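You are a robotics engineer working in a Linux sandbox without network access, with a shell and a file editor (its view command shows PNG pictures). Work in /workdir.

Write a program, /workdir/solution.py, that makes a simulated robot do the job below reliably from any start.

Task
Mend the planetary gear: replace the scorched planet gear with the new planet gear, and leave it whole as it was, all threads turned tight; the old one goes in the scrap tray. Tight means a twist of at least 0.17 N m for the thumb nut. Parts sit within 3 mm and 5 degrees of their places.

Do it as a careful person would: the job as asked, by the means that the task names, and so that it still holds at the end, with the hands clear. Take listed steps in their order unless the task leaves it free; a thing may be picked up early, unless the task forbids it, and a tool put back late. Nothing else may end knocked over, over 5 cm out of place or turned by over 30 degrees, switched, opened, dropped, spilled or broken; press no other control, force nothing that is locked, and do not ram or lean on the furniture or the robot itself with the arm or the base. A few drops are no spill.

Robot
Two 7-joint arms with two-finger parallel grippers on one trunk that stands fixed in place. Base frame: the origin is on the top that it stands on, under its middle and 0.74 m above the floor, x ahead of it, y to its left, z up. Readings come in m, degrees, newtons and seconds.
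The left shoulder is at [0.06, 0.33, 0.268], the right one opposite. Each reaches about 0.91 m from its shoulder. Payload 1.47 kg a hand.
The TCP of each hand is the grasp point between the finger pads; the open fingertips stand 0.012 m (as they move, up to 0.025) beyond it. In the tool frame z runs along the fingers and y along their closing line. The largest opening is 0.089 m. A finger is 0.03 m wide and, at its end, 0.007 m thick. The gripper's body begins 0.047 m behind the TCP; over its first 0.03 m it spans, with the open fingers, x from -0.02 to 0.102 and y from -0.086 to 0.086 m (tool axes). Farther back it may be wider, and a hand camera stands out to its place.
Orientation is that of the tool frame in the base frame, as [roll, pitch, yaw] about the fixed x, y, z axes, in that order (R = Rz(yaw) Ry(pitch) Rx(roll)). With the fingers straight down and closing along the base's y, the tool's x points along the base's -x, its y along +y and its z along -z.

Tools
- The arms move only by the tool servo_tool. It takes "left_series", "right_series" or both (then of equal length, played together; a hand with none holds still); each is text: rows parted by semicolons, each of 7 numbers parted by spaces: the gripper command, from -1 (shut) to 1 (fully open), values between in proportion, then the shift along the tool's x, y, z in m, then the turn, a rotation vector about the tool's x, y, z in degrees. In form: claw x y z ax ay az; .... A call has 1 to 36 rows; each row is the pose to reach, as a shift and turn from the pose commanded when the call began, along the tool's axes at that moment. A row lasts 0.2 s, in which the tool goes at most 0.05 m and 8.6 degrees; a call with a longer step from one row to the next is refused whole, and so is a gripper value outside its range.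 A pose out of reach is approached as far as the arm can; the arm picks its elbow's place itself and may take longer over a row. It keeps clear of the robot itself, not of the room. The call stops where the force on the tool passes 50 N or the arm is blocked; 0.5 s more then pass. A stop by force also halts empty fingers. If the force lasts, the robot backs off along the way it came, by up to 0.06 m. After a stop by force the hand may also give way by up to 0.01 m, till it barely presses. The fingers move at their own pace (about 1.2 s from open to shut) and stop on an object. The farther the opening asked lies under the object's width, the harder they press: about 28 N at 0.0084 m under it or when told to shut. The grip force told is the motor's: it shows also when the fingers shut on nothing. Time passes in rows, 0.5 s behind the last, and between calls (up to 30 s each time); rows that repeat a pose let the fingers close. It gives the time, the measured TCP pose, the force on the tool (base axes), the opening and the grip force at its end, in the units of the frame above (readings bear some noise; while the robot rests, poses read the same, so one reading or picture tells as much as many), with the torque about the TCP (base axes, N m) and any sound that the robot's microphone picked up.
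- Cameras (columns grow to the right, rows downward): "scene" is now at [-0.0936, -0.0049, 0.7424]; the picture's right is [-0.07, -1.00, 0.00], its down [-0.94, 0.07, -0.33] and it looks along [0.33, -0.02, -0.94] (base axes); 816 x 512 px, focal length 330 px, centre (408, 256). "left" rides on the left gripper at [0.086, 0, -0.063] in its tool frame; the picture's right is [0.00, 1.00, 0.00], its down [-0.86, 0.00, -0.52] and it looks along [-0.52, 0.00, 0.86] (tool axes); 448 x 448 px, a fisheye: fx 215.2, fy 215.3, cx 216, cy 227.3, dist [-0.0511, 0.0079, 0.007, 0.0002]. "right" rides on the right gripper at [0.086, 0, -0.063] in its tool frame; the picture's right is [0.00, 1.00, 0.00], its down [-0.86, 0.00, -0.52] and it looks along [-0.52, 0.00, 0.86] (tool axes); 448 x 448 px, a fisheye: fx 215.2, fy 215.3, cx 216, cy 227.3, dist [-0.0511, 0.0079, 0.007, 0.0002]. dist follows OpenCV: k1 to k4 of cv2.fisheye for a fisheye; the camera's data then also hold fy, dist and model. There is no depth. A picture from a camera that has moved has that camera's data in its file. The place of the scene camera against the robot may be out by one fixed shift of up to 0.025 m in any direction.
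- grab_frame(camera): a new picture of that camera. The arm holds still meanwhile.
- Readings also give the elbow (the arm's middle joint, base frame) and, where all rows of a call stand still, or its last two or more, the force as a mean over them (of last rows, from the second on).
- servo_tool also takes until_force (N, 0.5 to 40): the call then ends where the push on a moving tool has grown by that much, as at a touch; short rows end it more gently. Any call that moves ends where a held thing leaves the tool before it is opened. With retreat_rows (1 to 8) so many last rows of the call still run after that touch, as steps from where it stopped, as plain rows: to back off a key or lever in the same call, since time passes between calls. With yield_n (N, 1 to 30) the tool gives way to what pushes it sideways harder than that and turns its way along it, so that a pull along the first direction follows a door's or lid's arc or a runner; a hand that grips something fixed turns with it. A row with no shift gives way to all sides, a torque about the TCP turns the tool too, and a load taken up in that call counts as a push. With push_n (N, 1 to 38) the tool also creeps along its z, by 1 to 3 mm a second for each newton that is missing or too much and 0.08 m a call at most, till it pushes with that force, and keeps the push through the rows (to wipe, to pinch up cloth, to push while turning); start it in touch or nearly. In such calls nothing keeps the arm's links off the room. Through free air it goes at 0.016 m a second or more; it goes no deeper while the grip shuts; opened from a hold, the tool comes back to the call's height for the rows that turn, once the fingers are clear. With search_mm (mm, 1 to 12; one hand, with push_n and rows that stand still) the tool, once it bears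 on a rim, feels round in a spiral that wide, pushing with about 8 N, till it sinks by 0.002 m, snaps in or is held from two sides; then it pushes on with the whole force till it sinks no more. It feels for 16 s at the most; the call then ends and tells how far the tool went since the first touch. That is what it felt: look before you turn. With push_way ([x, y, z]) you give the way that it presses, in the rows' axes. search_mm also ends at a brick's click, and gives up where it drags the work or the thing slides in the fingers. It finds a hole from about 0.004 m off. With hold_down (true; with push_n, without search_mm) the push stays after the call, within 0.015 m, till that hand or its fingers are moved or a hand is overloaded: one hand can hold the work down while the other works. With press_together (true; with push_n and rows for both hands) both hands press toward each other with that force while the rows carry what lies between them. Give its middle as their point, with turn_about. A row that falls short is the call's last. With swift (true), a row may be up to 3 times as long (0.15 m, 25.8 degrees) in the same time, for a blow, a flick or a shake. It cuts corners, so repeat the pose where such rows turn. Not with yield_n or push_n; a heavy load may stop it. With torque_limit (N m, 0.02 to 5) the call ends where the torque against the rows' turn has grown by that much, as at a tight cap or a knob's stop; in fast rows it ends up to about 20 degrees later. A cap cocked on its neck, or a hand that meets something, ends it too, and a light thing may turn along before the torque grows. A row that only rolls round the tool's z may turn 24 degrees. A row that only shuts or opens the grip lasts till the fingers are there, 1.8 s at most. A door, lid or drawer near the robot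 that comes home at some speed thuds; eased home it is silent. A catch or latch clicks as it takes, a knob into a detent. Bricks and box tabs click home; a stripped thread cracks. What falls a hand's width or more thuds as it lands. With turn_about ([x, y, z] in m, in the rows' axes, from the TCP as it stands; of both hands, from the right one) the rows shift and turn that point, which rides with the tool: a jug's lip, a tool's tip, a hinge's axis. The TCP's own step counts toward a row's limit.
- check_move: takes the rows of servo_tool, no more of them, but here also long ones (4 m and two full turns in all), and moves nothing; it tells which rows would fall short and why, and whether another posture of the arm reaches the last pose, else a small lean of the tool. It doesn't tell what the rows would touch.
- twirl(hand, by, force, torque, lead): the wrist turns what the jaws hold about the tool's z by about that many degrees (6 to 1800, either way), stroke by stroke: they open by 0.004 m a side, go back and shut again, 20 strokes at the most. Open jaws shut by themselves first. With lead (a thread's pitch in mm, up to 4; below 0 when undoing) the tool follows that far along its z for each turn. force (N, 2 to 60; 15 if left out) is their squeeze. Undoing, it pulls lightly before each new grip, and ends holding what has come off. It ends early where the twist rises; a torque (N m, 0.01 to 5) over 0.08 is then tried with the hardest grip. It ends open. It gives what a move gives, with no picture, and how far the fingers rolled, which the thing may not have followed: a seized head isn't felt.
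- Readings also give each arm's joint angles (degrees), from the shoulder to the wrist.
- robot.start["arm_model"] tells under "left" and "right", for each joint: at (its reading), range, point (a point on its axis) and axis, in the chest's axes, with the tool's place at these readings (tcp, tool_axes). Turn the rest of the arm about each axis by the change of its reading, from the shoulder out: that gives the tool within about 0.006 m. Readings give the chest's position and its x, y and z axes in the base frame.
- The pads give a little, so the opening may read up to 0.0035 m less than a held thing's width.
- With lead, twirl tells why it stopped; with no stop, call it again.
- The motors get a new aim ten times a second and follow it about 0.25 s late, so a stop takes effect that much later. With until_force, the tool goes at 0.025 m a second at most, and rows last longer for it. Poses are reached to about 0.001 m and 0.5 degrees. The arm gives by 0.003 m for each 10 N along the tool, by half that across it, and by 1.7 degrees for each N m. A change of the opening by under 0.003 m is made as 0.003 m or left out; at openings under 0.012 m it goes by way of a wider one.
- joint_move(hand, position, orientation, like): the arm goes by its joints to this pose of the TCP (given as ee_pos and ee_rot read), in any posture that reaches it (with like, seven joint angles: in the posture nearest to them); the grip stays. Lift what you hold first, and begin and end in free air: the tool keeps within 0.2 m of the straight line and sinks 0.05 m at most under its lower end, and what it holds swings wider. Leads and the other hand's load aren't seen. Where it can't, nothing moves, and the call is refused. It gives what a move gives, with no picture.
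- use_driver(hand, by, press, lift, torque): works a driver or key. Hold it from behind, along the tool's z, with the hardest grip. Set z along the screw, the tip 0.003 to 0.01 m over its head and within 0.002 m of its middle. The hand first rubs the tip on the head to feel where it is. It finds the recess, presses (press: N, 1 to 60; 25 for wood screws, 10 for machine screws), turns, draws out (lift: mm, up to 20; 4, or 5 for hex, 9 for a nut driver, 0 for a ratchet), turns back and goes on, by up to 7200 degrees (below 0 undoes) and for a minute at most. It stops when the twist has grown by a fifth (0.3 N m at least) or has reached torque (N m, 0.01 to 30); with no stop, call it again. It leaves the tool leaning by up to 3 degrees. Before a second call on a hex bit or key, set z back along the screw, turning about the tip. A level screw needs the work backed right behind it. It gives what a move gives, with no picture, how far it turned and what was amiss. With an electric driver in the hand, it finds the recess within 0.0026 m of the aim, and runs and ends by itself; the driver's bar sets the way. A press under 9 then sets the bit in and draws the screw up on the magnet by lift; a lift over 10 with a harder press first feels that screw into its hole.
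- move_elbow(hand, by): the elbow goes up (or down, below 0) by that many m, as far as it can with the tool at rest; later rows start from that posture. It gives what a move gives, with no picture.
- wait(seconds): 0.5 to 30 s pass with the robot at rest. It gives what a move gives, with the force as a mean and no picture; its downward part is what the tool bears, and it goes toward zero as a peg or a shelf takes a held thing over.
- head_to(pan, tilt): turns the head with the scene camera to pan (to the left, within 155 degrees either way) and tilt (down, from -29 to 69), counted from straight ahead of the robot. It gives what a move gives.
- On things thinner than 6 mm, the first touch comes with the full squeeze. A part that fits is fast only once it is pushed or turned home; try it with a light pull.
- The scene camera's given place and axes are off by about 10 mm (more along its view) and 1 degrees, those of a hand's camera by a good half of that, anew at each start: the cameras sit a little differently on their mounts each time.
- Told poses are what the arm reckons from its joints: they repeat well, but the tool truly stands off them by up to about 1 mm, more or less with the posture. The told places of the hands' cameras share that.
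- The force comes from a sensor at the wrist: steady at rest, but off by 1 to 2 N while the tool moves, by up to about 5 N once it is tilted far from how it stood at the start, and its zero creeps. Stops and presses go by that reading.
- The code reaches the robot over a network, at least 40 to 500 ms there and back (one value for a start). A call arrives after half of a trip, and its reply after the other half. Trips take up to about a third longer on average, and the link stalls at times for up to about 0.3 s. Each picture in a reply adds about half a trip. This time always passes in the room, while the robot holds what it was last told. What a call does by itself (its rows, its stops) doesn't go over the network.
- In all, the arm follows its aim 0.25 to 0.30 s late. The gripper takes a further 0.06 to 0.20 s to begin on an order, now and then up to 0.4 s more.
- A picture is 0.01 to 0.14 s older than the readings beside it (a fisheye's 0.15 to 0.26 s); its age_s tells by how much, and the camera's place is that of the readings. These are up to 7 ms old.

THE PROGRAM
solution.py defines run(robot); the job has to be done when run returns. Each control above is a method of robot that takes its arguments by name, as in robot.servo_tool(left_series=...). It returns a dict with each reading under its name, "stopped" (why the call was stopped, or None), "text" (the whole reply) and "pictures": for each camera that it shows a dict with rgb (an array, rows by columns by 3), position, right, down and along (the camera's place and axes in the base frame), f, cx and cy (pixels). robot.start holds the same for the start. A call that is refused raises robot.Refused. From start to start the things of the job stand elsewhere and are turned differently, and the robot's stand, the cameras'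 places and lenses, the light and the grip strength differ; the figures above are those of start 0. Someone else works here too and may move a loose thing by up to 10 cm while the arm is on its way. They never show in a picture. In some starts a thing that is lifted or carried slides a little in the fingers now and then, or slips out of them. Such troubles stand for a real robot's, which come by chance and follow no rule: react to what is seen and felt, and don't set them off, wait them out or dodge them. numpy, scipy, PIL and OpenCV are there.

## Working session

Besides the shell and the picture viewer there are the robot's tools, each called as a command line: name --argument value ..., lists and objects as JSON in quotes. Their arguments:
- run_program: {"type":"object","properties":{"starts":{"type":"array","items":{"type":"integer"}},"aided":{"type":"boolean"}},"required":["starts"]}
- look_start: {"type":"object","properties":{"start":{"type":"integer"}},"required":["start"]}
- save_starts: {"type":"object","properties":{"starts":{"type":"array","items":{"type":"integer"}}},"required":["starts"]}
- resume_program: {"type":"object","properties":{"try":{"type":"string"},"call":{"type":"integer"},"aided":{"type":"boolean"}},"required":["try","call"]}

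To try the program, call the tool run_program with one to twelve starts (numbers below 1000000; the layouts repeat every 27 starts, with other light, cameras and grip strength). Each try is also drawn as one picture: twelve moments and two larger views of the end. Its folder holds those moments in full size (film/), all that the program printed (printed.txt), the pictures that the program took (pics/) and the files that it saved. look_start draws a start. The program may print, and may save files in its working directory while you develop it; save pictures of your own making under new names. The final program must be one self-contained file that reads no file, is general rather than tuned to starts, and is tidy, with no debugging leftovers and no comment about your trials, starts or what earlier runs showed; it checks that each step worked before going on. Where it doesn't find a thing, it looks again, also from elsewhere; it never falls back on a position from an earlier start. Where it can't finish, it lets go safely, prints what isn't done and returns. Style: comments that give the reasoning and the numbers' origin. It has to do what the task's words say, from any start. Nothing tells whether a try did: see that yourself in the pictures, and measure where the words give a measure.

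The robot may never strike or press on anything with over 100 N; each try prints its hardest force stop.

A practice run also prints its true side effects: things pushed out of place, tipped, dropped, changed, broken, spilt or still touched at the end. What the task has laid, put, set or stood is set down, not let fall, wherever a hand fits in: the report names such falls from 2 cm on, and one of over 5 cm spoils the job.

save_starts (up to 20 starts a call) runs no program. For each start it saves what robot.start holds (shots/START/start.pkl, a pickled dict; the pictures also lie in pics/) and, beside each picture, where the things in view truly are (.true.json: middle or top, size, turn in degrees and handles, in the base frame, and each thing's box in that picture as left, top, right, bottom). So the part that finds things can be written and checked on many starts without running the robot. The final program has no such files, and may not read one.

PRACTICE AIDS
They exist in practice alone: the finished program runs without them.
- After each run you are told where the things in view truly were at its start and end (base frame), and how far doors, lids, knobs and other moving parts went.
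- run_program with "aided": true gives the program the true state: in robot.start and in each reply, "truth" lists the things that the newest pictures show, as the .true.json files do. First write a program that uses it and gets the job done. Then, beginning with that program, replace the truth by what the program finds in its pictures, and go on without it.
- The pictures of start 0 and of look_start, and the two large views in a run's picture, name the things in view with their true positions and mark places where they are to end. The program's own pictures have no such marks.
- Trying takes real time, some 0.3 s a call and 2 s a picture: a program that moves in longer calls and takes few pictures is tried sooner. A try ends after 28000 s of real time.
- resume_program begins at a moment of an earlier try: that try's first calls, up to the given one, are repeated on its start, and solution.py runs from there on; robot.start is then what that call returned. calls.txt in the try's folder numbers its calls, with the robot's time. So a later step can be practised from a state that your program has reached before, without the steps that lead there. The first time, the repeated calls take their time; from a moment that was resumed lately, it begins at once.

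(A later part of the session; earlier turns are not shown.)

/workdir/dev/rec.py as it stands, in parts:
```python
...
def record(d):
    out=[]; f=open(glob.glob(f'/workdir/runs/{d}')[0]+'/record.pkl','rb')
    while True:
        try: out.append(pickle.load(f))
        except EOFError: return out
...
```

```bash
cd /workdir && cat src/c_arm.py
```

```text
# ---------------------------------------------------------------------------------- moving

def line(start, goal, step=0.04, turn=8.0):
    """Poses from start to goal, within the servo's 0.05 m and 8.6 degrees a row."""
    way = goal - start
    count = max(1, math.ceil(length(way[:3]) / step), math.ceil(length(way[3:]) / turn))
    return [start + way * k / count for k in range(1, count + 1)]


def roll(start, by):
    """Poses of a pure roll, which may go 24 degrees a row."""
    return line(start, start + TURN * by, turn=23.9)


class Arm:
    """One arm. Rows count from the pose last commanded, so that pose is kept in `aim`."""

    def __init__(self, robot, hand):
        self.robot, self.hand = robot, hand
        self.side = 1 if hand == 'left' else -1
        self.base = np.array([0.06, 0.33 * self.side])
        self.reply = robot.start
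        self.opening = WIDE
        self.mount, self.mat, self.centre = np.zeros(6), None, None
        self.aim, self.samples = self.pose(), 1
        self.lens = (robot.start['pictures'][hand]['position'] - self.aim[:3]) @ tool_axes(self.aim)

    def read(self, name):
        return np.array(self.reply[f'{self.hand}_{name}'], float)

    def pose(self):
        place = self.read('ee_pos')
        axes = Rotation.from_euler('xyz', self.read('ee_rot'), degrees=True).as_matrix()
        yaw, pitch, lean = Rotation.from_matrix(FINGERS_DOWN @ axes).as_euler('ZYX', degrees=True) * [-1, 1, 1]
        # The wrist joint tells in which full turn the yaw lies.
        about = azimuth(place[:2] - self.base) + self.side * self.read('joint angles')[6]
        return np.array([*place, about + wrap(yaw - about), pitch, lean])

    def series(self, rows):
        axes, texts = tool_axes(self.aim), []
        for opening, at in rows:
            turn = Rotation.from_matrix(axes.T @ tool_axes(at)).as_rotvec(degrees=True)
            numbers = (2 * opening / WIDE - 1, *((at[:3] - self.aim[:3]) @ axes), *turn)
            texts.append(' '.join(f'{n:.5f}' for n in numbers))
        return {f'{self.hand}_series': '; '.join(texts)}

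    def play(self, rows, **options):
        """Run (opening, pose) rows; returns why they were stopped, if they were."""
        self.reply = self.robot.servo_tool(**self.series(rows), **options)
        self.opening, goal = rows[-1]
        stopped, at, force = self.reply['stopped'], self.pose(), self.read('ft_force')
        if 'push_n' in options:
            # A push leaves the aim below the tool by the arm's give.
            self.aim = goal + UP * (at[2] - GIVE * force[2] - goal[2])
        elif stopped and options:
            # A touch leaves the aim on the rows' line, as far along as the tool got.
            self.aim = np.where(abs(goal - self.aim) > 1e-5, at, goal)
        elif stopped or length(at[:3] - goal[:3]) > 0.005:
            self.aim, self.samples = at, 1
        else:
            self.aim = goal.copy()
            # Friction leaves each pose up to 0.6 mm off its aim, to either side, so the
            # unloaded poses' running mean is the best guess of what the servo is aiming at.
            if length(force) < 1.5:
                self.samples = min(self.samples + 1, 8)
                self.aim += (at - goal) / self.samples
        return stopped

    def follow(self, path, opening=None):
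        """Go through free air; a move may fall short without a word, so its end is checked."""
        opening = self.opening if opening is None else opening
        for first in range(0, len(path), 20):
            rows = [(opening, at) for at in path[first:first + 20]]
            stopped = self.play(rows)
            miss = self.pose() - rows[-1][1]
            if stopped and self.opening == SHUT and self.read('finger_gap') < 0.015:
                raise Slipped(stopped)
            if stopped or length(miss[:3]) > 0.005 or length(miss[3:]) > 3:
                raise Trouble(stopped or 'the arm fell short of its aim')

    def go(self, goal, step=0.04, opening=None):
        self.follow(line(self.aim, goal, step), opening)

    def rise(self, z, step=0.04):
        self.go(self.aim + UP * (z - self.aim[2]), step)

    def fingers(self, opening):
        self.play([(opening, self.aim)])
        return float(self.read('finger_gap'))

    def touch(self, z, force, step=0.003):
        """Go straight down until the push is `force`, to z at most; returns the height reached."""
        path = line(self.aim, self.aim + UP * (z - self.aim[2]), step)
        self.play([(self.opening, at) for at in path], until_force=force)
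        return self.pose()[2]

    def settle(self, goal):
        """Come down onto goal to 0.25 mm. Friction swallows small moves, but its error repeats."""
        aim = goal.copy()
        for _ in range(4):
            self.follow(line(self.aim, aim + UP * 0.008, 0.02) + line(aim + UP * 0.008, aim, 0.004) + [aim])
            miss = goal[:2] - self.pose()[:2]
            if length(miss) < 0.00025:
                break
            aim = self.aim.copy()
            aim[:2] += 0.8 * miss

    def can(self, path):
        rows = [(self.opening, at) for at in path[::-(len(path) // 36 + 1)][::-1]]
        return 'every row is in reach' in self.robot.check_move(**self.series(rows))['text']

    def route(self, goal, hub):
        """A way to goal at travel height, if need be round the robot's own body by way of hub."""
        start, end = (at + UP * max(TRAVEL - at[2], 0) for at in (self.aim, goal))
        for via in ([], [pose(hub, TRAVEL, 0)]):
            stops = [self.aim, start, *via, end, goal]
            path = [at for a, b in zip(stops, stops[1:]) if not np.allclose(a, b) for at in line(a, b)]
            if not path or self.can(path):
                return path
        return None

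    def swing(self, goal):
        """Go by the joints, high above the bench, into the plain elbow-up posture."""
        heading = azimuth(goal[:2] - self.base)
        self.reply = self.robot.joint_move(
            hand=self.hand, position=goal[:3].tolist(), orientation=[180, 0, float(wrap(goal[3]))],
            like=[-self.side * heading, -25, 0, 115, 0, 80, self.side * (goal[3] - heading)])
        self.aim, self.samples = goal.copy(), 4
        if length(self.pose()[:3] - goal[:3]) > 0.01:
            self.aim = self.pose()
            raise Trouble(f'the {self.hand} arm did not swing round')

    def lift_clear(self):
        """Joint moves may sink by 0.05 m, and the leaflet's stand is 0.265 m high."""
        if self.aim[2] < 0.35:
            self.play([(self.opening, at) for at in line(self.aim, pose(self.aim, 0.37, self.aim[3]))])

    def stand_by(self):
        """Out to the arm's own side, clear of the bench and of the scene camera's view."""
        self.lift_clear()
        self.swing(pose(self.base + 0.58 * unit(75 * self.side), 0.38, -75 * self.side))

    def look(self):
        """A picture at rest: it is up to 0.26 s old, and the arm creeps for 0.5 s after a move."""
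        self.reply = self.robot.wait(seconds=0.6)
        at, half = self.pose(), self.read('finger_gap') / 2
        picture = self.robot.grab_frame(camera=self.hand)['pictures'][self.hand]
        # The told camera place and the told tool pose disagree by 1 mm; it is the tool that is moved.
        view = View(dict(picture, position=at[:3] + tool_axes(at) @ self.lens), self.mount, self.mat)
        for side in (-1, 1):
            finger = [(x, side * y, z) for x in (-0.02, 0.02) for z, spread in ((0.027, 0.012), (-0.04, 0.05))
                      for y in (half - 0.002, half + spread)]
            view.hide(at[:3] + np.array(finger) @ tool_axes(at).T)
        view.clear[310:] = False  # rows that the gripper's knuckles and body fill
        return view


class Bench:
    """Where the mat is free, on a grid of 4 mm."""
    STEP = 0.004

    def __init__(self, centre):
        self.centre = centre
        self.xy = grid(centre, 0.48, self.STEP)
        self.free = np.zeros(self.xy.shape[:2], bool)
        self.tray = np.zeros_like(self.free)

    def add(self, view, shift=0.0):
        """Things can hide mat from a camera but never feign it, so mat seen once is free."""
        masks = view.masks(self.xy + shift, 0)
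        self.free |= ndimage.binary_opening(masks['mat'])
        self.tray |= masks['red']

    def renew(self, view, near):
        """Take over what a fresh picture shows near the hand."""
        masks = view.masks(self.xy, 0)
        fresh = masks['seen'] & (length(self.xy - near) < 0.11)
        self.free[fresh] = ~ndimage.binary_opening(~masks['mat'])[fresh]
        self.tray[fresh] = masks['red'][fresh]

    def mark(self, xy, radius, free):
        self.free[length(self.xy - xy) < radius] = free

    def room(self):
        return ndimage.distance_transform_edt(self.free) * self.STEP

    def lookup(self, values, xy):
        cells = np.round((xy - self.xy[0, 0]) / self.STEP).astype(int).clip(0, len(values) - 1)
        return values[cells[..., 0], cells[..., 1]]

    def heights(self):
        """How high things may stand. What is wide and unknown may be the leaflet's stand,
        which rises by 1.4 for each 1 of depth; loose parts are 0.027 high at most."""
        depth = ndimage.distance_transform_edt(~self.free) * self.STEP
        height = np.where(self.free, 0, np.maximum(1.4 * depth, WHEEL.height))
        out = length(self.xy - self.centre)
        height[self.tray & ~self.free] = TRAY_RIM
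        height[out < RING_RADIUS] = RING_TOP
        height[out < STUD_RADIUS + NUT.radius] = SHAFT_TOP
        return height

    def crowding(self, poses, kind):
        """For each pose, how far the open hand may reach into things, with 0.01 m to spare."""
        body = [(x, y, -0.047) for x in np.linspace(-0.03, 0.11, 8) for y in np.linspace(-0.086, 0.086, 9)]
        fingers = [(x, side * (kind.opening / 2 + out), z) for x in (-0.02, 0, 0.02) for side in (-1, 1)
                   for out, z in ((0.014, 0.025), (0.035, -0.005))]
        height, depths = self.heights(), []
        for at in poses:
            points = at[:3] + np.array(body + fingers) @ tool_axes(at).T
            there = self.lookup(height, points[:, :2])
            counts = (there > 0) & (length(points[:, :2] - at[:2]) > kind.radius + 0.012)
            depths.append(np.max((there + 0.01 - points[:, 2])[counts], initial=0))
        return np.array(depths)
```

```bash
cd /workdir && cat src/d_job.py
```

```text
# ---------------------------------------------------------------------------------- the job

@dataclass
class Part:
    kind: Kind
    stud: float = None        # azimuth of its stud; None for the parts on the sun's shaft
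    place: np.ndarray = None  # where it was last seen on the mat; None while it is in the gear
    turn: float = 0.0         # azimuth of a tooth or arm; for the wheel, its turn since it came off


@dataclass
class Hold:
    """How a part sits in the fingers."""
    part: Part
    hang: float          # its foot below the TCP
    offset: np.ndarray   # its middle from the TCP, in the axes of a tool at yaw 0
    turn: float          # its turn against the tool's yaw

    def tool_pose(self, xy, foot, yaw):
        return pose(xy - turned(self.offset, yaw), foot + self.hang, yaw)


# Tool yaws that keep the camera off the robot's mast.
YAWS = np.array([0, 22, -22, 44, -44, 66, -66, 86, -86])
# Where to try next when a part bears on a rim: rings of 0.7, 1.4 and 2.1 mm round the aim.
PROBES = [np.zeros(2)] * 2 + [0.0007 * ring * unit(60 * k / ring) for ring in (1, 2, 3) for k in range(6 * ring)]
STROKE = 143


class Job:
    def __init__(self, robot):
        self.robot = robot
        self.arms = [Arm(robot, 'left'), Arm(robot, 'right')]
        self.arm = self.bench = self.hold = self.studs = self.tray = None
        self.parts = []

    # ------------------------------------------------------------ getting to know the bench

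    def survey(self):
        for arm in self.arms:
            arm.stand_by()
        for pan, tilt in ((0, 69), (0, 50), (40, 60), (-40, 60)):
            self.robot.head_to(pan=pan, tilt=tilt)
            self.robot.wait(seconds=0.5)
            scene = View(self.robot.grab_frame(camera='scene')['pictures']['scene'])
            if ring := find_ring(scene, np.array([0.25, 0]), 0.4):
                break
        else:
            raise Trouble('the planetary gear is not to be seen')
        centre = ring[0]
        scene.learn_mat(centre)
        spares, tray = find_shapes(scene, NEW, centre, 0.45), find_tray(scene, centre, 0.45)
        # An arm can't work close to its own base, so the one across from the spare gear begins.
        far_side = spares[0] if spares else tray[0] if tray else centre
        views = self.bring_in(self.arms[int(far_side[1] > centre[1])], centre)

        # The scene camera is out by up to 0.035 m; the ring shows by how much.
        shift = centre - self.arm.centre
        self.bench = Bench(self.arm.centre)
        self.bench.add(scene, shift)
        for view in views:
            self.bench.add(view)
        self.studs = find_studs(views, self.arm.centre)
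        self.tray = tray[0] - shift if tray else self.arm.centre
        self.wheel, self.carrier = Part(WHEEL), Part(CARRIER)
        self.nuts = [Part(NUT, stud) for stud in self.studs]
        self.old = Part(OLD, self.studs[0])
        self.new = Part(NEW, self.studs[0], spares[0] - shift if spares else self.arm.centre)
        self.parts = [self.wheel, *self.nuts, self.carrier, self.old, self.new]

    def bring_in(self, arm, centre):
        """Put an arm to work. The first time, calibrate its camera and return the views taken."""
        if self.arm not in (None, arm):
            self.arm.stand_by()
        self.arm = arm
        arm.lift_clear()
        arm.swing(pose(centre + [0.05, 0], 0.36, 0))
        arm.go(pose(centre, 0.22, 0), opening=WIDE)
        if arm.centre is not None:
            return []
        views = [arm.look()]
        ring = find_ring(views[0], centre, 0.09)
        if ring is None:
            raise Trouble('the hand camera does not see the ring gear')
        # Rolls show where the tool's axis lies, shifts give the scale and the camera's own roll.
        for shift, z, yaw in (((0, 0), 0.135, 0), ((0, -0.04), 0.135, -65), ((0.04, 0), 0.135, -65),
                              ((0, 0.04), 0.135, -65), ((0, 0.04), 0.135, 0), ((0, 0.04), 0.135, 65),
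                              ((0.04, 0), 0.135, 65), ((0, -0.04), 0.135, 65), ((0, -0.04), 0.135, 0),
                              ((0, 0), 0.112, 0)):
            path = line(arm.aim, pose(ring[0] + shift, z, yaw))
            if arm.can(path):
                arm.follow(path)
                views.append(arm.look())
        arm.rise(TRAVEL)
        arm.mount, arm.centre = calibrate([view.picture for view in views], ring[0])
        for view in views:
            view.place, view.axes = view.mounted(arm.mount)
        views[0].learn_mat(arm.centre)
        arm.mat = views[0].mat
        for view in views:
            view.mat = arm.mat
        return views

    def seat(self, part):
        return self.arm.centre + (0 if part.stud is None else STUD_RADIUS * unit(part.stud))

    # ------------------------------------------------------------ getting about

    def first_reachable(self, poses, tries=12):
        for at in poses[:tries]:
            if self.arm.route(at, self.arm.centre) is not None:
                return at
        raise OutOfReach('no way leads there')

    def ranked(self, poses, kind):
        """The roomiest poses first, and among equals those with the least yaw."""
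        cost = self.bench.crowding(poses, kind) + [abs(at[3]) * 2e-5 for at in poses]
        return [poses[k] for k in np.argsort(cost, kind='stable')]

    def travel(self, goal, opening=None):
        path = self.arm.route(goal, self.arm.centre)
        if path is None:
            raise OutOfReach('no way leads there')
        self.arm.follow(path, opening)

    def above(self, at):
        self.travel(at + UP * (TRAVEL - at[2]))

    def symmetric_yaw(self, xy, z, turn, period):
        """A reachable pose at xy whose yaw is `turn` or the like of it."""
        yaws = sorted(wrap(turn + np.arange(0, 360, period)), key=abs)
        return self.first_reachable([pose(xy, z, yaw) for yaw in yaws if abs(yaw) < 90.5])

    # ------------------------------------------------------------ finding and taking

    def sight(self, view, part, within):
        """The part's middle and turn in this view; nuts known to be others are passed over."""
        others = [p.place for p in self.parts if p is not part and p.kind is part.kind and p.place is not None]
        found = [(centre, turn) for centre, turn in find_loose(view, part.kind, part.place, within)
                 if all(length(centre - other) > 0.01 for other in others)]
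        return found[0] if found else None

    def search(self, find):
        """Look all round from above until find(view) gives something."""
        centre = self.arm.centre
        for z, shift, yaw in [(z, shift, yaw) for z, shift in ((0.2, 0.05), (0.16, 0.11), (0.3, 0.05))
                              for yaw in (0, 45, 85, -45, -85)]:
            path = self.arm.route(pose(centre + shift * unit(yaw), z, yaw), centre)
            if path is not None:
                self.arm.follow(path, WIDE if self.hold is None else None)
                if found := find(self.arm.look()):
                    return found
        return None

    def stand_over(self, part):
        """Bring the open hand 0.04 m over a loose part and measure it there; returns the grip pose."""
        arm, kind, over = self.arm, part.kind, None
        for _ in range(8):
            if over is None:
                over = self.first_reachable(self.ranked([pose(part.place, kind.hang, yaw) for yaw in YAWS], kind))
                self.travel(pose(over, TRAVEL, over[3]), WIDE)
            view = arm.look()
            self.bench.renew(view, arm.aim[:2])
            found = self.sight(view, part, 0.13)
            if found is None:
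                found, over = self.search(lambda view: self.sight(view, part, 0.35)), None
                if found is None:
                    raise Trouble(f'the {kind.name} is not to be seen')
            if length(found[0] - part.place) > 0.012:
                self.bench.mark(part.place, kind.radius, True)
                over = None
            part.place = found[0]
            if kind is not WHEEL:
                part.turn = found[1]
            if over is not None:
                over = pose(part.place, kind.hang, over[3])
                if arm.aim[2] < over[2] + 0.045:
                    return over
                arm.go(over + UP * 0.04, opening=kind.opening + 0.02)
        raise Trouble(f'the {kind.name} does not stay in its place')

    def grasp(self, part, at):
        """Go down round the part from straight above, and shut the fingers."""
        arm, kind = self.arm, part.kind
        arm.go(at + UP * (arm.aim[2] - at[2]), opening=kind.opening)
        arm.rise(min(arm.aim[2], at[2] + 0.02))
        if arm.touch(at[2], 4, 0.005) > at[2] + 0.002:
            raise Trouble(f'the fingers landed on something by the {kind.name}')
        at = arm.pose()
        if abs(arm.fingers(SHUT) - kind.width) > 0.003:
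            raise Trouble(f'the fingers did not close on the {kind.name}')
        return at

    def inspect(self, part, hang):
        """The middle of the part in the hand, from the TCP; None if its top is not where it belongs."""
        view, at = self.arm.look(), self.arm.pose()
        self.view = view
        if abs(self.arm.read('finger_gap') - part.kind.width) > 0.006:
            raise Slipped(f'the {part.kind.name} has left the fingers')
        top = find_top(view, part.kind, at[:2], at[2] - hang)
        return None if top is None else turned(top - at[:2], -at[3])

    def pick_up(self, part):
        arm, kind = self.arm, part.kind
        over = self.stand_over(part)
        at = self.grasp(part, over)
        expected = turned(part.place - at[:2], -at[3])
        self.hold = Hold(part, at[2], expected * [1, 0], part.turn - at[3])
        seen = self.inspect(part, at[2])
        note('picked', kind.name, 'expected', expected, 'seen', seen)
        self.bench.mark(part.place, kind.radius + 0.006, True)
        if seen is not None:
            self.hold.offset = seen
        arm.rise(at[2] + 0.01, 0.005)

    def take_off(self, part):
        """Lift a part out of the gear."""
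        arm, kind, seat = self.arm, part.kind, self.seat(part)
        z = kind.seat + kind.hang
        if kind is NUT:
            at = pose(seat, z, -STROKE / 2)
        elif kind is OLD:
            # The fingers close along the ring, where there is room for them.
            at = self.symmetric_yaw(seat, z, part.stud, 180)
        else:
            at = self.symmetric_yaw(seat, z, self.studs[0], 120) if kind is CARRIER else pose(seat, z, 0)
        self.travel(pose(at, TRAVEL, at[3]), kind.opening)
        arm.settle(at + UP * 0.02)
        at = self.grasp(part, pose(arm.aim, z, arm.aim[3]))
        hang = at[2] - kind.seat
        seen = self.inspect(part, hang)
        note('gripped', kind.name, 'expected', turned(seat - at[:2], -at[3]), 'seen', seen, 'F', arm.read('ft_force'))
        part.turn = self.studs[0] if kind is CARRIER else 0
        self.hold = Hold(part, hang, np.zeros(2) if seen is None else seen, part.turn - at[3])
        if kind is NUT:
            self.unscrew()
        arm.rise(arm.aim[2] + 0.02, 0.004)
        arm.rise(TRAVEL, 0.01)
        note('lifted', kind.name, self.inspect(part, hang))

    def unscrew(self):
        """Turn the nut off stroke by stroke. After each, a pull of 3 mm (9 N) tells if it is free."""
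        arm = self.arm
        start, rows = arm.aim.copy(), []
        for stroke in range(24):
            begin = start + UP * LEAD * stroke * STROKE / 360
            end = begin + TURN * STROKE
            rows += [(SHUT, at) for at in [begin, *roll(begin, STROKE), end + UP * 0.003, end + UP * 0.003]]
            if stopped := arm.play(rows):
                raise Trouble(stopped)
            if arm.read('ft_force')[2] > -2.5:
                return
            end = end + UP * LEAD * STROKE / 360
            rows = [(SHUT, end)] + [(NUT.opening, at) for at in [end, *roll(end, -STROKE)]]
        raise Trouble('a thumb nut does not come off')

    # ------------------------------------------------------------ putting down

    def free_spots(self, kind):
        """Spots on the mat with room for the part and the fingers, the nearest to the gear first."""
        bench, xy = self.bench, self.bench.xy
        spare = bench.room() - max(kind.radius, kind.opening / 2 + 0.014)
        # An upright hand needs 0.2 m from the arms' bases and 0.12 m from the mast.
        fits = (spare > 0.006) & (length(xy) > 0.12) & (xy[..., 0] > 0.05)
        for arm in self.arms:
            fits &= length(xy - arm.base) > (0.21 if arm is self.arm else 0.19)
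        cost = np.where(fits, length(xy - self.arm.centre) - 3 * np.minimum(spare, 0.022), np.inf)
        while np.isfinite(cost.min()):
            spot = xy.reshape(-1, 2)[cost.argmin()]
            cost[length(xy - spot) < 0.025] = np.inf
            yield spot

    def set_down(self, at):
        """Lower the part until the bench bears it, let go and draw back."""
        arm, kind = self.arm, self.hold.part.kind
        arm.go(at + UP * 0.012, 0.02)
        arm.touch(at[2] - 0.004, 2, 0.002)
        end = arm.pose()
        note('set down', kind.name, end[2] - at[2], arm.reply['stopped'])
        arm.fingers(kind.opening + 0.006)
        self.hold = None
        arm.rise(end[2] + 0.04, 0.02)
        return end

    def park(self):
        """Stand the part in the hand on a free spot of the mat."""
        hold, arm = self.hold, self.arm
        part, kind = hold.part, hold.part.kind
        for spot, _ in zip(self.free_spots(kind), range(25)):
            poses = self.ranked([hold.tool_pose(spot, 0, yaw) for yaw in YAWS], kind)
            poses = [at for at, depth in zip(poses, self.bench.crowding(poses, kind)) if depth < 0.008]
            try:
                at = self.first_reachable(poses, 4)
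            except OutOfReach:
                continue
            self.above(at)
            view = arm.look()
            self.hide_load(view)
            self.bench.renew(view, spot)
            if self.bench.lookup(self.bench.room(), spot) > kind.radius + 0.004:
                break
        else:
            raise Trouble(f'there is no room to put the {kind.name} down')
        note('over spot', kind.name, spot, at[3], self.inspect(part, hold.hang))
        end = self.set_down(at)
        part.place, part.turn = end[:2] + turned(hold.offset, end[3]), end[3] + hold.turn
        self.bench.mark(part.place, kind.radius, False)
        note('parked', self.sight(arm.look(), part, 0.03), part.place, part.turn)

    def hide_load(self, view):
        hold, at = self.hold, self.arm.pose()
        kind, foot = hold.part.kind, at[2] - hold.hang
        rim = at[:2] + turned(hold.offset, at[3]) + (kind.radius + 0.005) * unit(np.arange(0, 360, 20))
        view.hide(np.array([(*xy, z) for xy in rim for z in (foot, foot + kind.height)]))

    def tray_poses(self, centre, turn):
        """Ways to hold the old planet on the tray's floor, upright if that can be reached.

        Close to an arm's base the hand must lean away from it; the planet then stands on its rim.
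        """
        hold, poses, costs = self.hold, [], []
        base = min((arm.base for arm in self.arms), key=lambda base: length(centre - base))
        play = TRAY_HALF - 0.003 - 0.025 - 0.008  # less the wall, the planet and a margin
        away = turned(centre - base, -turn)
        for share in (0, 1):
            spot = centre + turned(share * play * np.clip(2 * away / length(away), -1, 1), turn)
            for tilt in (0, 12, 24, 34):
                for yaw in YAWS:
                    at = pose(spot, 0, yaw, *(tilt * unit(azimuth(base - centre) - yaw)))
                    at[:3] -= tool_axes(at) @ [hold.offset[0], -hold.offset[1], hold.hang]
                    at[2] += TRAY_FLOOR + 0.025 * math.sin(math.radians(tilt))
                    poses.append(at)
                    costs.append(tilt * 3e-4 + share * 2e-3 + abs(yaw) * 2e-5)
        costs = costs + np.maximum(self.bench.crowding(poses, OLD) - 0.012, 0)
        return [poses[k] for k in np.argsort(costs)]

    def scrap(self):
        """Lay the old planet in the tray."""
        arm = self.arm

        def sight_tray(view, within):
            self.hide_load(view)
            return find_tray(view, self.tray, within)

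        tray, at = (self.tray, 0), None
        for _ in range(6):
            if at is None:
                at = self.first_reachable(self.tray_poses(*tray), 72)
                self.above(at)
            found = sight_tray(arm.look(), 0.13)
            if found is None:
                found, at = self.search(lambda view: sight_tray(view, 0.4)), None
                if found is None:
                    raise Trouble('the scrap tray is not to be seen')
            note('tray', tray, found, at)
            if at is not None and length(found[0] - tray[0]) < 0.005 and abs(wrap(found[1] - tray[1], 180)) < 9:
                break
            tray, self.tray, at = found, found[0], None
        else:
            raise Trouble('the scrap tray does not stay in its place')
        self.set_down(at)
        arm.rise(TRAVEL)
        arm.look()

    # ------------------------------------------------------------ putting together

    def hover(self, yaw, foot):
        """Hold the part over its seat, and see how it sits in the fingers by now."""
        hold = self.hold
        self.above(hold.tool_pose(self.seat(hold.part), foot, yaw))
        seen = self.inspect(hold.part, hold.hang)
        note('hover', hold.part.kind.name, hold.offset, seen)
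        if seen is not None:
            hold.offset = seen

    def probe(self, yaw, rim, inside, force):
        """Find the hole: set the part down, a little aside each time, until its foot passes below
        `inside`. It is lifted off the rim between tries, as dragging would tilt it in the fingers."""
        arm, hold = self.arm, self.hold
        for aside in PROBES:
            arm.settle(hold.tool_pose(self.seat(hold.part) + aside, rim + 0.003, yaw))
            before = arm.pose()
            foot = arm.touch(hold.hang + inside - 0.004, force, 0.002) - hold.hang
            note('probe', hold.part.kind.name, aside, 'miss', before[:2] - hold.tool_pose(self.seat(hold.part) + aside, 0, yaw)[:2],
                 'then', arm.pose()[:2] - before[:2], 'foot', foot, 'F', arm.read('ft_force'))
            if foot < inside:
                return
            arm.rise(hold.hang + rim + 0.004, 0.01)
        raise Trouble(f'the {hold.part.kind.name} does not find its place')

    def wiggle_home(self, swings):
        """Lower the part on its pin. Where teeth or studs bear it, rock it until it drops in."""
        arm, hold = self.arm, self.hold
        seat = hold.part.kind.seat
        for swing in (0, *swings):
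            if swing:
                turns = swing * np.array([1, 2, 3, 2, 1, 0, -1, -2, -3, -2, -1, 0]) / 3
                arm.play([(SHUT, arm.aim + TURN * by) for by in turns], push_n=3)
            foot = arm.touch(hold.hang + seat - 0.003, 4) - hold.hang
            note('home', hold.part.kind.name, swing, foot - seat, 'F', arm.read('ft_force'))
            if foot < seat + 0.0015:
                return
        raise Trouble(f'the {hold.part.kind.name} does not go home')

    def let_go(self):
        part = self.hold.part
        self.arm.fingers(part.kind.opening)
        self.hold, part.place = None, None
        self.arm.rise(TRAVEL, 0.02)
        top = find_top(self.arm.look(), part.kind, self.seat(part), part.kind.seat)
        note('fitted', part.kind.name, None if top is None else top - self.seat(part))

    def fit_planet(self):
        hold, stud = self.hold, self.hold.part.stud
        yaw = self.symmetric_yaw(self.seat(hold.part), NEW.seat + hold.hang, stud, 180)[3]
        self.hover(yaw, NEW.seat)
        yaw += wrap(meshing_turn(self.view, self.arm.centre, stud) - hold.turn - yaw, 360 / TEETH)
        # The bronze bush, 0.038 high, is the tight place; the other gears' teeth come 8 mm lower.
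        self.probe(yaw, 0.038, 0.033, 3)
        self.wiggle_home((5, 10, 10))
        self.let_go()

    def fit_carrier(self):
        hold = self.hold
        yaw = self.symmetric_yaw(self.arm.centre, CARRIER.seat + hold.hang, self.studs[0] - hold.turn, 120)[3]
        self.hover(yaw, CARRIER.seat)
        self.probe(yaw, SHAFT_TOP, SHAFT_TOP - 0.006, 3)
        self.arm.rise(hold.hang + STUD_TOP + 0.003, 0.005)
        self.wiggle_home((2, 4, 7))
        self.let_go()

    def fit_wheel(self):
        """The wheel snaps onto the shaft at about 18 N."""
        arm, hold = self.arm, self.hold
        yaw = float(np.clip(wrap(-hold.turn), -86, 86))
        self.hover(yaw, WHEEL.seat)
        self.probe(yaw, SHAFT_TOP, SHAFT_TOP - 0.003, 4)
        arm.touch(hold.hang + WHEEL.seat - 0.003, 4)
        for force in (25, 34):
            arm.play([(SHUT, arm.aim)] * 12, push_n=force)
            snapped, foot = 'snap' in arm.reply['text'], arm.pose()[2] - hold.hang
            note('wheel', snapped, foot - WHEEL.seat, arm.read('ft_force'))
            arm.play([(SHUT, arm.aim + UP * GIVE * arm.read('ft_force')[2])] * 2)
            if snapped:
                break
        self.let_go()

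    def fit_nut(self):
        arm, hold = self.arm, self.hold
        self.hover(STROKE / 2, NUT.seat)
        self.probe(STROKE / 2, STUD_TOP, STUD_TOP - 0.0017, 3)
        # 1 mm too deep is a push of 3 N, which makes the thread catch.
        begin = arm.aim - UP * 0.001
        lowest = NUT.seat + hold.hang
        for stroke in range(24):
            path = line(begin, begin - TURN * STROKE, turn=23.9 if stroke < 11 else 10)
            stopped = arm.play([(SHUT, at) for at in [begin, *path]], **({} if stroke < 11 else {'torque_limit': 0.16}))
            note('screw', stroke, arm.pose()[2] - hold.hang, 'F', arm.read('ft_force'), 'T', float(arm.read('torque')[2]), arm.aim[3], bool(stopped))
            if stroke == 3:
                arm.play([(SHUT, arm.aim + UP * 0.004)] * 2)
                note('pull', arm.read('ft_force'))
                arm.play([(SHUT, arm.aim - UP * 0.004)])
            begin = pose(self.seat(hold.part), max(begin[2] - LEAD * STROKE / 360, lowest), STROKE / 2)
            back = [arm.aim, *roll(arm.aim, begin[3] - arm.aim[3]), begin]
            arm.play([(NUT.opening, at) for at in back] + [(SHUT, begin)])
            if stopped and self.tighten():
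                break
        self.let_go()

    def tighten(self):
        """Turn on in steps of 4 degrees (0.04 N m each) until the twist is safely over 0.17 N m."""
        arm, twists = self.arm, []
        for _ in range(30):
            arm.play([(SHUT, arm.aim - TURN * 4)])
            twists.append(float(arm.read('torque')[2]))
            if len(twists) >= 3 and np.mean(twists[-3:]) > 0.25:
                break
        note('tighten', ' '.join('%.2f' % t for t in twists))
        return np.mean(twists[-3:]) > 0.25 or np.mean(twists[-15:]) > 0.14

    # ------------------------------------------------------------ the whole

    def work(self):
        self.survey()
        for part in (self.wheel, *self.nuts, self.carrier):
            self.take_off(part)
            self.park()
        self.take_off(self.old)
        self.scrap()
        self.pick_up(self.new)
        self.fit_planet()
        self.pick_up(self.carrier)
        self.fit_carrier()
        for nut in self.nuts:
            self.pick_up(nut)
            self.fit_nut()
        self.pick_up(self.wheel)
        self.fit_wheel()
        self.arm.stand_by()


def run(robot):
    Job(robot).work()
```

```bash
cd /workdir && ls dev runs | head -120 | tr '\n' ' '; echo; cat dev/ed.py dev/rec.py; cat dev/samples.py
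```

```text
dev: arm.py base.py cal0.py cal1.py cal2.py drop_test.py drop_test2.py ed.py events.py fallen.py mont.py mounts.pkl reachshow.py rec.py samples.py v0.py  runs: 003_start4 004_start19 005_start19 006_start19 007_start19 008_start19 009_start19 010_start19 011_start0 011_start10 011_start5 012_start12 012_start19 012_start4 012_start6 013_start19 013_start6 014_start19 015_start1 015_start14 015_start17 015_start3 016_start1 016_start17 016_start19 016_start6 017_start17 018_start0 018_start1 018_start10 018_start11 018_start12 018_start2 018_start3 018_start4 018_start5 018_start7 018_start8 018_start9 019_start0 019_start18 019_start25 019_start26 019_start3 019_start5 019_start6 019_start7 020_start0 020_start11 020_start13 020_start15 020_start20 020_start24 020_start4 020_start5 020_start7 020_start8 
def sub(path,old,new,count=1):
    s=open(path).read(); assert s.count(old)>=1,(path,old[:60]); assert count!=1 or s.count(old)==1,('many',old[:60]); open(path,'w').write(s.replace(old,new))
def between(path,a,b,new):
    s=open(path).read(); i=s.index(a); j=s.index(b,i+1); open(path,'w').write(s[:i]+new+s[j:])
A,B,C,D='src/a_head.py','src/b_vision.py','src/c_arm.py','src/d_job.py'
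import pickle,sys,glob,numpy as np,cv2
sys.path[:0]=['/workdir','/workdir/dev']
from v0 import save
np.set_printoptions(linewidth=200,suppress=True,precision=2)
def record(d):
    out=[]; f=open(glob.glob(f'/workdir/runs/{d}')[0]+'/record.pkl','rb')
    while True:
        try: out.append(pickle.load(f))
        except EOFError: return out
def pictures(rec):
    """1-based list of (picture, last reading, truth, call number)"""
    out=[None]; last=rec[0][2]
    for n,(name,kw,r) in enumerate(rec):
        if isinstance(r,dict) and 'left_ee_pos' in r: last=r
        if name=='grab_frame': out.append((r['pictures'][kw['camera']],last,r.get('truth'),n,kw['camera']))
    return out
import sys; sys.path.insert(0,'/workdir/dev')
from rec import *
def samples():
    out=[]
    for d in sorted(glob.glob('/workdir/runs/020_*')):
        P=None
        for l in open(d+'/log.txt'):
            if 'MOUNT' in l:
                v=l.split('MOUNT')[1].split(); hand=v[-1]; v=np.array(v[:-1],float)
                rec=record(d.split('/')[-1]); P=pictures(rec)
            if 'SAMPLE' in l:
                name,pics,t=l.split('SAMPLE ')[1].split(' | ')
                a,b=map(int,pics.split()); t=np.array(t.split(),float)
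                out.append(dict(run=d.split('/')[-1],name=name,pics=[(P[i][0],P[i][1]) for i in range(a-1,b+1)],truth=P[b][2],t=t,mount=v[:6],centre=v[6:8],mat=v[8:10],studs=v[10:],hand=hand,start=rec[0][2]))
    return out
if __name__=='__main__':
    S=samples(); pickle.dump(S,open('/tmp/samples.pkl','wb'))
    import collections
    for name in sorted({s['name'] for s in S}):
        print(name,' '.join('(%d,%d,%d)'%(np.linalg.norm(s['t'][:2]-s['centre'])*1000,s['t'][2]*1000,s['t'][3]) for s in S if s['name']==name))
```

```bash
cd /workdir && cat dev/fallen.py; cat dev/drop_test2.py; cat dev/events.py
```

```text
import sys,time; sys.path.insert(0,'/workdir/dev')
from rec import *
from main import *
from scipy.optimize import differential_evolution
STACK={WHEEL:((0.010,0,0.015),(0.0195,0.015,0.027)),NUT:((0.0063,0,0.010),(0.0114,0.010,0.022)),
       NEW:((0.0225,0,0.012),(0.012,0.012,0.024)),OLD:((0.0225,0,0.012),(0.012,0.012,0.024)),CARRIER:((0.015,0,0.020),)}
KINDS={k.name:k for k in STACK}
def mkview(s,pic,last):
    h=s['hand']; place=np.array(last[h+'_ee_pos']); axes=Rotation.from_euler('xyz',last[h+'_ee_rot'],degrees=True).as_matrix()
    st=s['start']; a0=Rotation.from_euler('xyz',st[h+'_ee_rot'],degrees=True).as_matrix()
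    lens=(st['pictures'][h]['position']-np.array(st[h+'_ee_pos']))@a0
    view=View(dict(pic,position=place+axes@lens),s['mount'],s['mat']); half=last[h+'_finger_gap']/2
    for side in (-1,1):
        finger=[(x,side*y,z) for x in(-.02,.02) for z,sp in((.027,.012),(-.04,.05)) for y in(half-.002,half+sp)]
        view.hide(place+np.array(finger)@axes.T)
    view.clear[310:]=False
    return view
def classify(view,rgb,seen):
    tint = hue(rgb) - view.mat
    red, blue = tint[..., 0], tint[..., 1]
    mat = seen & (length(tint) < 0.12)
    light = rgb[..., 1] / (np.median(rgb[..., 1][mat]) if mat.any() else view.rgb.mean())
    grey = ~mat & (length(tint - [0.24, 0.15]) < 0.22)
    return {'seen': seen, 'mat': mat, 'grey': grey,'dark': grey & (light < 1.05), 'light': grey & (light > 1.05),
            'red': (red > 0.55) & (blue > 0),'brown': (red > 0.45) & (red < 1.1) & (blue < 0) & (blue > -0.7)}
def evidence(view,kind):
    rgb=cv2.GaussianBlur(view.rgb,(0,0),1)
    m=classify(view,rgb,view.clear)
    e=m[kind.colour].astype(np.float32)
    if kind.colour in('light','grey'): e=m['light']*0.6+m['grey']*0.4
    return ((e-0.5)*view.clear).astype(np.float32)
def rim(r,z,at=(0,0)): return np.c_[at+r*unit(np.arange(0,360,20)),np.full(18,z)]
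def solid(kind):
    pieces=[np.r_[rim(r,a),rim(r,b)] for r,a,b in STACK[kind]]
    if kind is CARRIER:
        pieces+=[np.r_[tuple(rim(0.01,z,at)[::2] for z in(0,0.005) for at in((0,0),STUD_RADIUS*unit(120*k)))] for k in range(3)]
    return np.array(pieces)-[0,0,kind.height/2]
def orient(p): return Rotation.from_rotvec([-p[4],p[3],0],degrees=True)*Rotation.from_euler('z',p[5] if len(p)>5 else 0,degrees=True)
def fit_solid(views,kind,near,reach,grounded=False):
    pieces=solid(kind); crops=[]; N=48
    shifts=np.stack(np.meshgrid(*[np.linspace(-reach,reach,15)]*3),-1).reshape(-1,15,3)
    for v in views:
        u=v.pixels(near[:2],near[2]); zoom=N/(215*(kind.radius+0.008+1.5*reach)/length(near-v.place))
        if not v.sees(near[None,None,:2],near[2]).all(): continue
        at=lambda p,v=v,u=u,zoom=zoom:((v.pixels(p[...,:2],p[...,2])-u)*zoom+N).astype(np.float32)
        e=cv2.warpAffine(evidence(v,kind),np.array([[zoom,0,N-zoom*u[0]],[0,zoom,N-zoom*u[1]]]),(2*N+1,)*2)
        crops.append((at,e,at(near+shifts)))
    B=int(BAND*N/(kind.radius+0.008+1.5*reach))
    K=cv2.getStructuringElement(cv2.MORPH_ELLIPSE,(2*B+1,)*2)
    def rate(R):
        pts=pieces@R.as_matrix().T+near; total=0
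        for at,e,moved in crops:
            sil=np.zeros(e.shape,np.uint8)
            for piece in at(pts): cv2.fillConvexPoly(sil,cv2.convexHull((piece*8).astype(np.int32)),1,shift=3)
            band=cv2.dilate(sil,K)-sil
            total=total+cv2.remap(correlate(e,(sil/sil.sum()-band/band.sum()).astype(np.float32)),moved,None,cv2.INTER_LINEAR)
        low=pts[...,2].min()+shifts[...,2]
        total=total/len(crops)-20*(abs(low) if grounded else np.maximum(-low,0))
        k=total.argmax(); return total.flat[k],near+shifts.reshape(-1,3)[k],R
    return rate
BAND=0.003
def search(views,kind,near,grounded):
    T=180 if kind in(NUT,WHEEL) else 60
    Rs=[Rotation.from_euler('ZYZ',[az,t,turn-az],degrees=True) for t in range(0,T+1,20) for az in np.linspace(0,360,1+int(18*math.sin(math.radians(t))),endpoint=False) for turn in (range(0,120,15) if kind is CARRIER else [0])]
    score,c,R=max(map(fit_solid(views,kind,near,0.025 if kind is CARRIER else 0.01,grounded),Rs),key=lambda r:r[0])
    for step in (10,5,3):
        Rs=[Rotation.from_rotvec(np.array([a,b,z])*step,degrees=True)*R for a in(-1,0,1) for b in(-1,0,1) for z in (-1,0,1)]
        score,c,R=max(map(fit_solid(views,kind,c,0.005,grounded),Rs),key=lambda r:r[0])
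    return c,R,score
def draw(views,kind,c,R):
    out=[]
    for v in views:
        u=v.pixels(c[:2],c[2]); half=int(215*(kind.radius+0.016)/length(c-v.place)); k=150/(2*half+1)
        im=cv2.resize(cv2.getRectSubPix(v.picture['rgb'],(2*half+1,)*2,tuple(map(float,u))),(150,150),interpolation=cv2.INTER_CUBIC)
        im=(255*(im/255.)**0.7).astype(np.uint8)
        pts=solid(kind)@R.as_matrix().T+c
        for piece in (v.pixels(pts[...,:2],pts[...,2])-u+half+0.5)*k-0.5: cv2.polylines(im,[cv2.convexHull(piece.round().astype(np.int32))],True,(255,255,0),1)
        out.append(im)
    return out
if __name__=='__main__':
    S=pickle.load(open('/tmp/samples.pkl','rb')); name=sys.argv[1]; ims=[]
    rng=np.random.default_rng(0)
    for s in [s for s in S if s['name']==name and len(s['pics'])>3][int(sys.argv[2]):int(sys.argv[3])]:
        kind=KINDS[name]; views=[mkview(s,*p) for p in s['pics'][1:]]; t0=time.time()
        c,R,score=search(views,kind,s['t'][:3]+rng.uniform(-.004,.004,3),abs(s['t'][:2]-s['centre']).max()>0.1)
        tilt=np.degrees(np.arccos(R.as_matrix()[2,2]))
        print('r%3d z%2d tilt%3d | err'%(length(s['t'][:2]-s['centre'])*1e3,s['t'][2]*1e3,s['t'][3]),np.round((c-s['t'][:3])*1e3,1),'tilt %3d score %.2f %.1fs'%(tilt,score,time.time()-t0))
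        ims+=draw(views[:3],kind,c,R)
    save(ims,9)


def run(robot):
    job = Job(robot)
    job.survey()
    arm = job.arm
    rng = np.random.default_rng(int(abs(robot.start['pictures']['scene']['position'][0]) * 1e7) % 100000)
    note('MOUNT', ' '.join('%.6f' % v for v in [*arm.mount, *arm.centre, *arm.mat, *job.studs]), arm.hand)
    names = {WHEEL: 'hand wheel', NUT: 'thumb nut', CARRIER: 'planet carrier', OLD: 'scorched planet gear', NEW: 'planet gear'}

    def truth(part, near):
        others = [p.place if p.place is not None else job.seat(p) for p in job.parts if p is not part and p.kind is part.kind]
        ts = [t for t in arm.reply['truth'] if t['name'] == names[part.kind] and t['centre'][2] > 0
              and all(length(np.array(t['centre'][:2]) - o) > 0.004 for o in others)
              and not (part.kind is NEW and any(length(np.array(t['centre']) - [*(arm.centre + STUD_RADIUS * unit(s)), 0.026]) < 0.003 for s in job.studs[1:]))]
        return min(ts, key=lambda t: length(np.array(t['centre'][:2]) - near), default=None)

    def sample(part, xy, move):
        job.above(pose(xy - move * 3, TRAVEL, 0))
        arm.play([(SHUT if i < 1 else 0.07, arm.aim + np.array([*(move * (i + 1)), 0, 0, 0, 0])) for i in range(3)])
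        job.hold = None
        arm.fingers(WIDE)
        arm.rise(0.2)
        arm.look()
        arm.reply = robot.wait(seconds=2)
        t = truth(part, xy)
        if t is None:
            note('LOST', part.kind.name)
            return False
        first = _STATE['pic'] + 1
        c = np.array(t['centre'])
        for z, yaw in ((0.14, 0), (0.14, 80), (0.14, -80), (0.115, -40), (0.115, 40)):
            path = arm.route(pose(c + rng.normal(0, 0.005, 3), z + max(c[2] - 0.03, 0), yaw), arm.centre)
            if path is not None:
                arm.follow(path)
                arm.look()
        t = truth(part, c[:2]) or t
        note('SAMPLE', part.kind.name, '|', first, _STATE['pic'], '|', *[float(v) for v in t['centre']], t['tilt'], t['yaw'])
        part.place = np.array(t['centre'][:2])
        return t

    def regrab(part, t):
        c = np.array(t['centre'])
        if part.kind is CARRIER:
            found = [find_top(arm.look(), CARRIER, c[:2], c[2] - 0.01, 0.016)]
            if found[0] is None:
                return False
            c[:2] = found[0]
        opening = {WHEEL: 0.055, NUT: 0.038}.get(part.kind, 0.046)
        for yaw in (0, 60, -60):
            job.travel(pose(c, TRAVEL + 0.02, yaw), opening)
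            arm.touch(c[2] + 0.018, 3, 0.005)
            arm.rise(arm.aim[2] + 0.001)
            gap = arm.fingers(SHUT)
            note('regrab', gap, arm.pose()[2] - 0.025 - c[2])
            if gap > 0.011:
                arm.opening = 1e-6
                arm.play([(1e-6, at) for at in line(arm.aim, pose(arm.aim, TRAVEL, arm.aim[3]), 0.01)])
                if arm.read('finger_gap') > 0.011:
                    return True
                return False
            arm.fingers(opening)
            arm.rise(TRAVEL + 0.02)
        return False

    nuts = [job.nuts[k] for k in rng.permutation(3)]
    for part in [job.wheel, *nuts, job.carrier, job.old, job.new]:
        try:
            if part is job.new:
                job.pick_up(part)
            else:
                job.take_off(part)
            held = True
            for k in range(2):
                xy = job.seat(part) + rng.normal(0, 0.003, 2) if k == 0 else arm.centre + rng.uniform(0.04, 0.09) * unit(rng.uniform(-110, 110))
                t = sample(part, xy, np.zeros(2) if k == 0 else np.array([rng.uniform(-0.01, 0.01), 0]))
                held = t and regrab(part, t)
                if not held:
                    break
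            if held:
                spot = next(job.free_spots(CARRIER if part.kind is CARRIER else NEW))
                job.above(pose(spot, TRAVEL, 0))
                arm.touch(0.027, 2, 0.005)
                arm.fingers(0.06)
                job.bench.mark(spot, part.kind.radius + 0.005, False)
                part.place = spot
                arm.rise(TRAVEL)
        except Trouble as e:
            note('TROUBLE', part.kind.name, str(e))
            job.hold = None
            arm.fingers(0.05)
            arm.play([(0.05, at) for at in line(arm.aim, pose(arm.aim, 0.14, arm.aim[3]))])
"""Timeline of odd moves from truth: things that move while not held, and that shift against the hand while held."""
import sys; sys.path.insert(0,'/workdir/dev')
from rec import *
from scipy.spatial.transform import Rotation as R
NAMES=('planet gear','planet carrier','thumb nut','hand wheel','scorched planet gear','scrap','ring gear','sun gear')
W={'planet gear':.0238,'scorched planet gear':.0238,'planet carrier':.030,'thumb nut':.0227,'hand wheel':.039}
def events(d):
    rec=record(d); things=[]; out=[]
    last=None
    for n,(name,kw,r) in enumerate(rec):
        if not isinstance(r,dict) or 'left_ee_pos' not in r or 'truth' not in r: continue
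        cur=[t for t in r['truth'] if t['name'] in NAMES]
        used=set()
        pos=lambda t:np.array(t.get('centre',t.get('top')))
        pairs=sorted([(np.linalg.norm(pos(t)-o['p']),i,j) for i,t in enumerate(cur) for j,o in enumerate(things) if o['name']==t['name']])
        mi={};mj=set()
        for dd,i,j in pairs:
            if i in mi or j in mj: continue
            mi[i]=j;mj.add(j)
        for i,t in enumerate(cur):
            p=pos(t)
            if i not in mi:
                things.append(dict(name=t['name'],p=p,yaw=t['yaw'],tilt=t.get('tilt',0),rel=None,n=n)); continue
            o=things[mi[i]]
            rel=None
            for h in('left','right'):
                e=np.array(r[h+'_ee_pos'])
                if np.linalg.norm(e-p)<0.05 and np.linalg.norm((e-p)[:2])<0.02 and r[h+'_finger_force']>5 and abs(r[h+'_finger_gap']-W.get(t['name'],0))<0.0035:
                    M=R.from_euler('xyz',r[h+'_ee_rot'],degrees=True).as_matrix()
                    eyaw=r[h+'_ee_rot'][2]
                    rel=np.r_[(p-e)@M*1000,t['yaw']-eyaw,t.get('tilt',0)]
            if rel is not None and o['rel'] is not None and t['name']!='ring gear':
                dlt=rel-o['rel']; dlt[3]=(dlt[3]+180)%360-180
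                if np.abs(dlt[:3]).max()>2.2 or abs(dlt[3])>4 or abs(dlt[4])>2:
                    if p[2]>0.08 or (t['name']!='thumb nut' and not ('planet gear'==t['name'] and p[2]<0.03 and r[h+'_ee_pos'][2]>0.07)): out.append(f"c{n} t{r['t']:.0f} SLIDE {t['name']} {np.round(dlt,1)} at {p} since c{o['n']}")
            elif rel is None and o['rel'] is None:
                if np.linalg.norm(p-o['p'])>0.0025 or abs((t['yaw']-o['yaw']+180)%360-180)>5 or abs(t.get('tilt',0)-o['tilt'])>3:
                    out.append(f"c{n} t{r['t']:.0f} MOVED {t['name']} {o['p']}->{p} yaw {o['yaw']}->{t['yaw']} tilt {t.get('tilt')} since c{o['n']} ({name})")
            elif rel is None and o['rel'] is not None and np.linalg.norm(p-o['p'])>0.004:
                out.append(f"c{n} t{r['t']:.0f} LEFT {t['name']} {o['p']}->{p} yaw {o['yaw']}->{t['yaw']} tilt {t.get('tilt')} since c{o['n']} {str(r['stopped'])[:60]}")
            o.update(p=p,yaw=t['yaw'],tilt=t.get('tilt',0),rel=rel,n=n)
    return out
if __name__=='__main__':
    np.set_printoptions(precision=3)
    for a in sys.argv[1:]:
        for d in sorted(glob.glob('/workdir/runs/'+a)):
            d=d.split('/')[-1]; print('==',d)
            for l in events(d)[:10]: print('  ',l)
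```

View /workdir/start0/pics/000_scene.png

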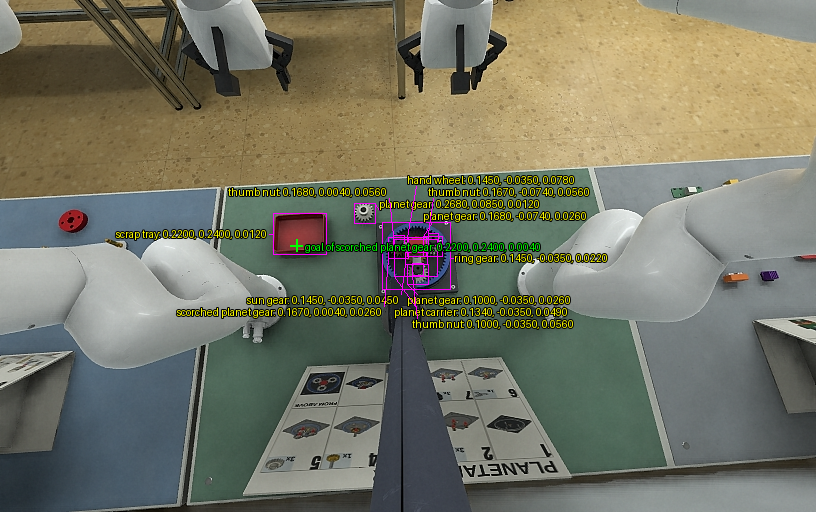

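```bash
cd /workdir && for r in 018_start1 018_start3 019_start18; do echo == $r; grep -n -i -E "STOPPED|CRASH|SOUND|TROUBLE" runs/$r/log.txt | tail -4 | cut -c1-260; done; python - <<'E'
import sys; sys.path.insert(0,'/workdir/dev')
from rec import *
for d in ('018_start1','018_start3','019_start18'):
    rec=record(d)
    for n,(name,kw,r) in enumerate(rec):
        if isinstance(r,dict) and r.get('stopped') and 'left the' in str(r['stopped'])+'' or (isinstance(r,dict) and r.get('stopped') and 'until_force' not in kw and 'torque_limit' not in kw):
            h='left' if 'left_series' in kw else 'right'
            for m in range(n-1,min(n+2,len(rec))):
                q=rec[m][2]
                if h+'_ee_pos' in q: print(d,m,rec[m][0],np.round(q[h+'_ee_pos'],4).tolist(),q[h+'_finger_gap'],q[h+'_finger_force'],q.get('stopped'))
E
```

```text
== 018_start1
28: 471s c247 p38 STOPPED servo_tool stopped in row 6 (right hand): the held thing left the tool; the commanded pose is now the measured one
29: 471s c247 p38 CRASH Slipped('stopped in row 6 (right hand): the held thing left the tool; the commanded pose is now the measured one')
50:    raise Slipped(stopped)
51:<run_path>.Slipped: stopped in row 6 (right hand): the held thing left the tool; the commanded pose is now the measured one
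== 018_start3
20: 459s c207 p31 set down thumb nut 0.0001 stopped in row 8 (right hand): the force on the tool changed by as much as was asked; the commanded pose now lies on the row's line, as far along as the tool go
25: 496s c236 p36 set down carrier 0.0002 stopped in row 8 (right hand): the force on the tool changed by as much as was asked; the commanded pose now lies on the row's line, as far along as the tool go
31: 537s c269 p41 set down scorched planet 0.0007 stopped in row 8 (right hand): the force on the tool changed by as much as was asked; the commanded pose now lies on the row's line, as far along as the tool go
33: 564s c294 p46 CRASH Slipped('the new planet has left the fingers')
== 019_start18
15: 500s c206 p25 STOPPED servo_tool stopped in row 4 (right hand): the held thing left the tool; the commanded pose is now the measured one
16: 500s c206 p25 CRASH Slipped('stopped in row 4 (right hand): the held thing left the tool; the commanded pose is now the measured one')
34:    raise Slipped(stopped)
35:<run_path>.Slipped: stopped in row 4 (right hand): the held thing left the tool; the commanded pose is now the measured one
018_start1 247 servo_tool [0.1673, 0.1042, 0.0764] 0.0053 16.8 stopped in row 6 (right hand): the held thing left the tool; the commanded pose is now the measured one
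019_start18 205 servo_tool [0.145, -0.0359, 0.092] 0.03 28.2 None
019_start18 206 servo_tool [0.1443, -0.0355, 0.1233] 0.0 13.1 stopped in row 4 (right hand): the held thing left the tool; the commanded pose is now the measured one
```

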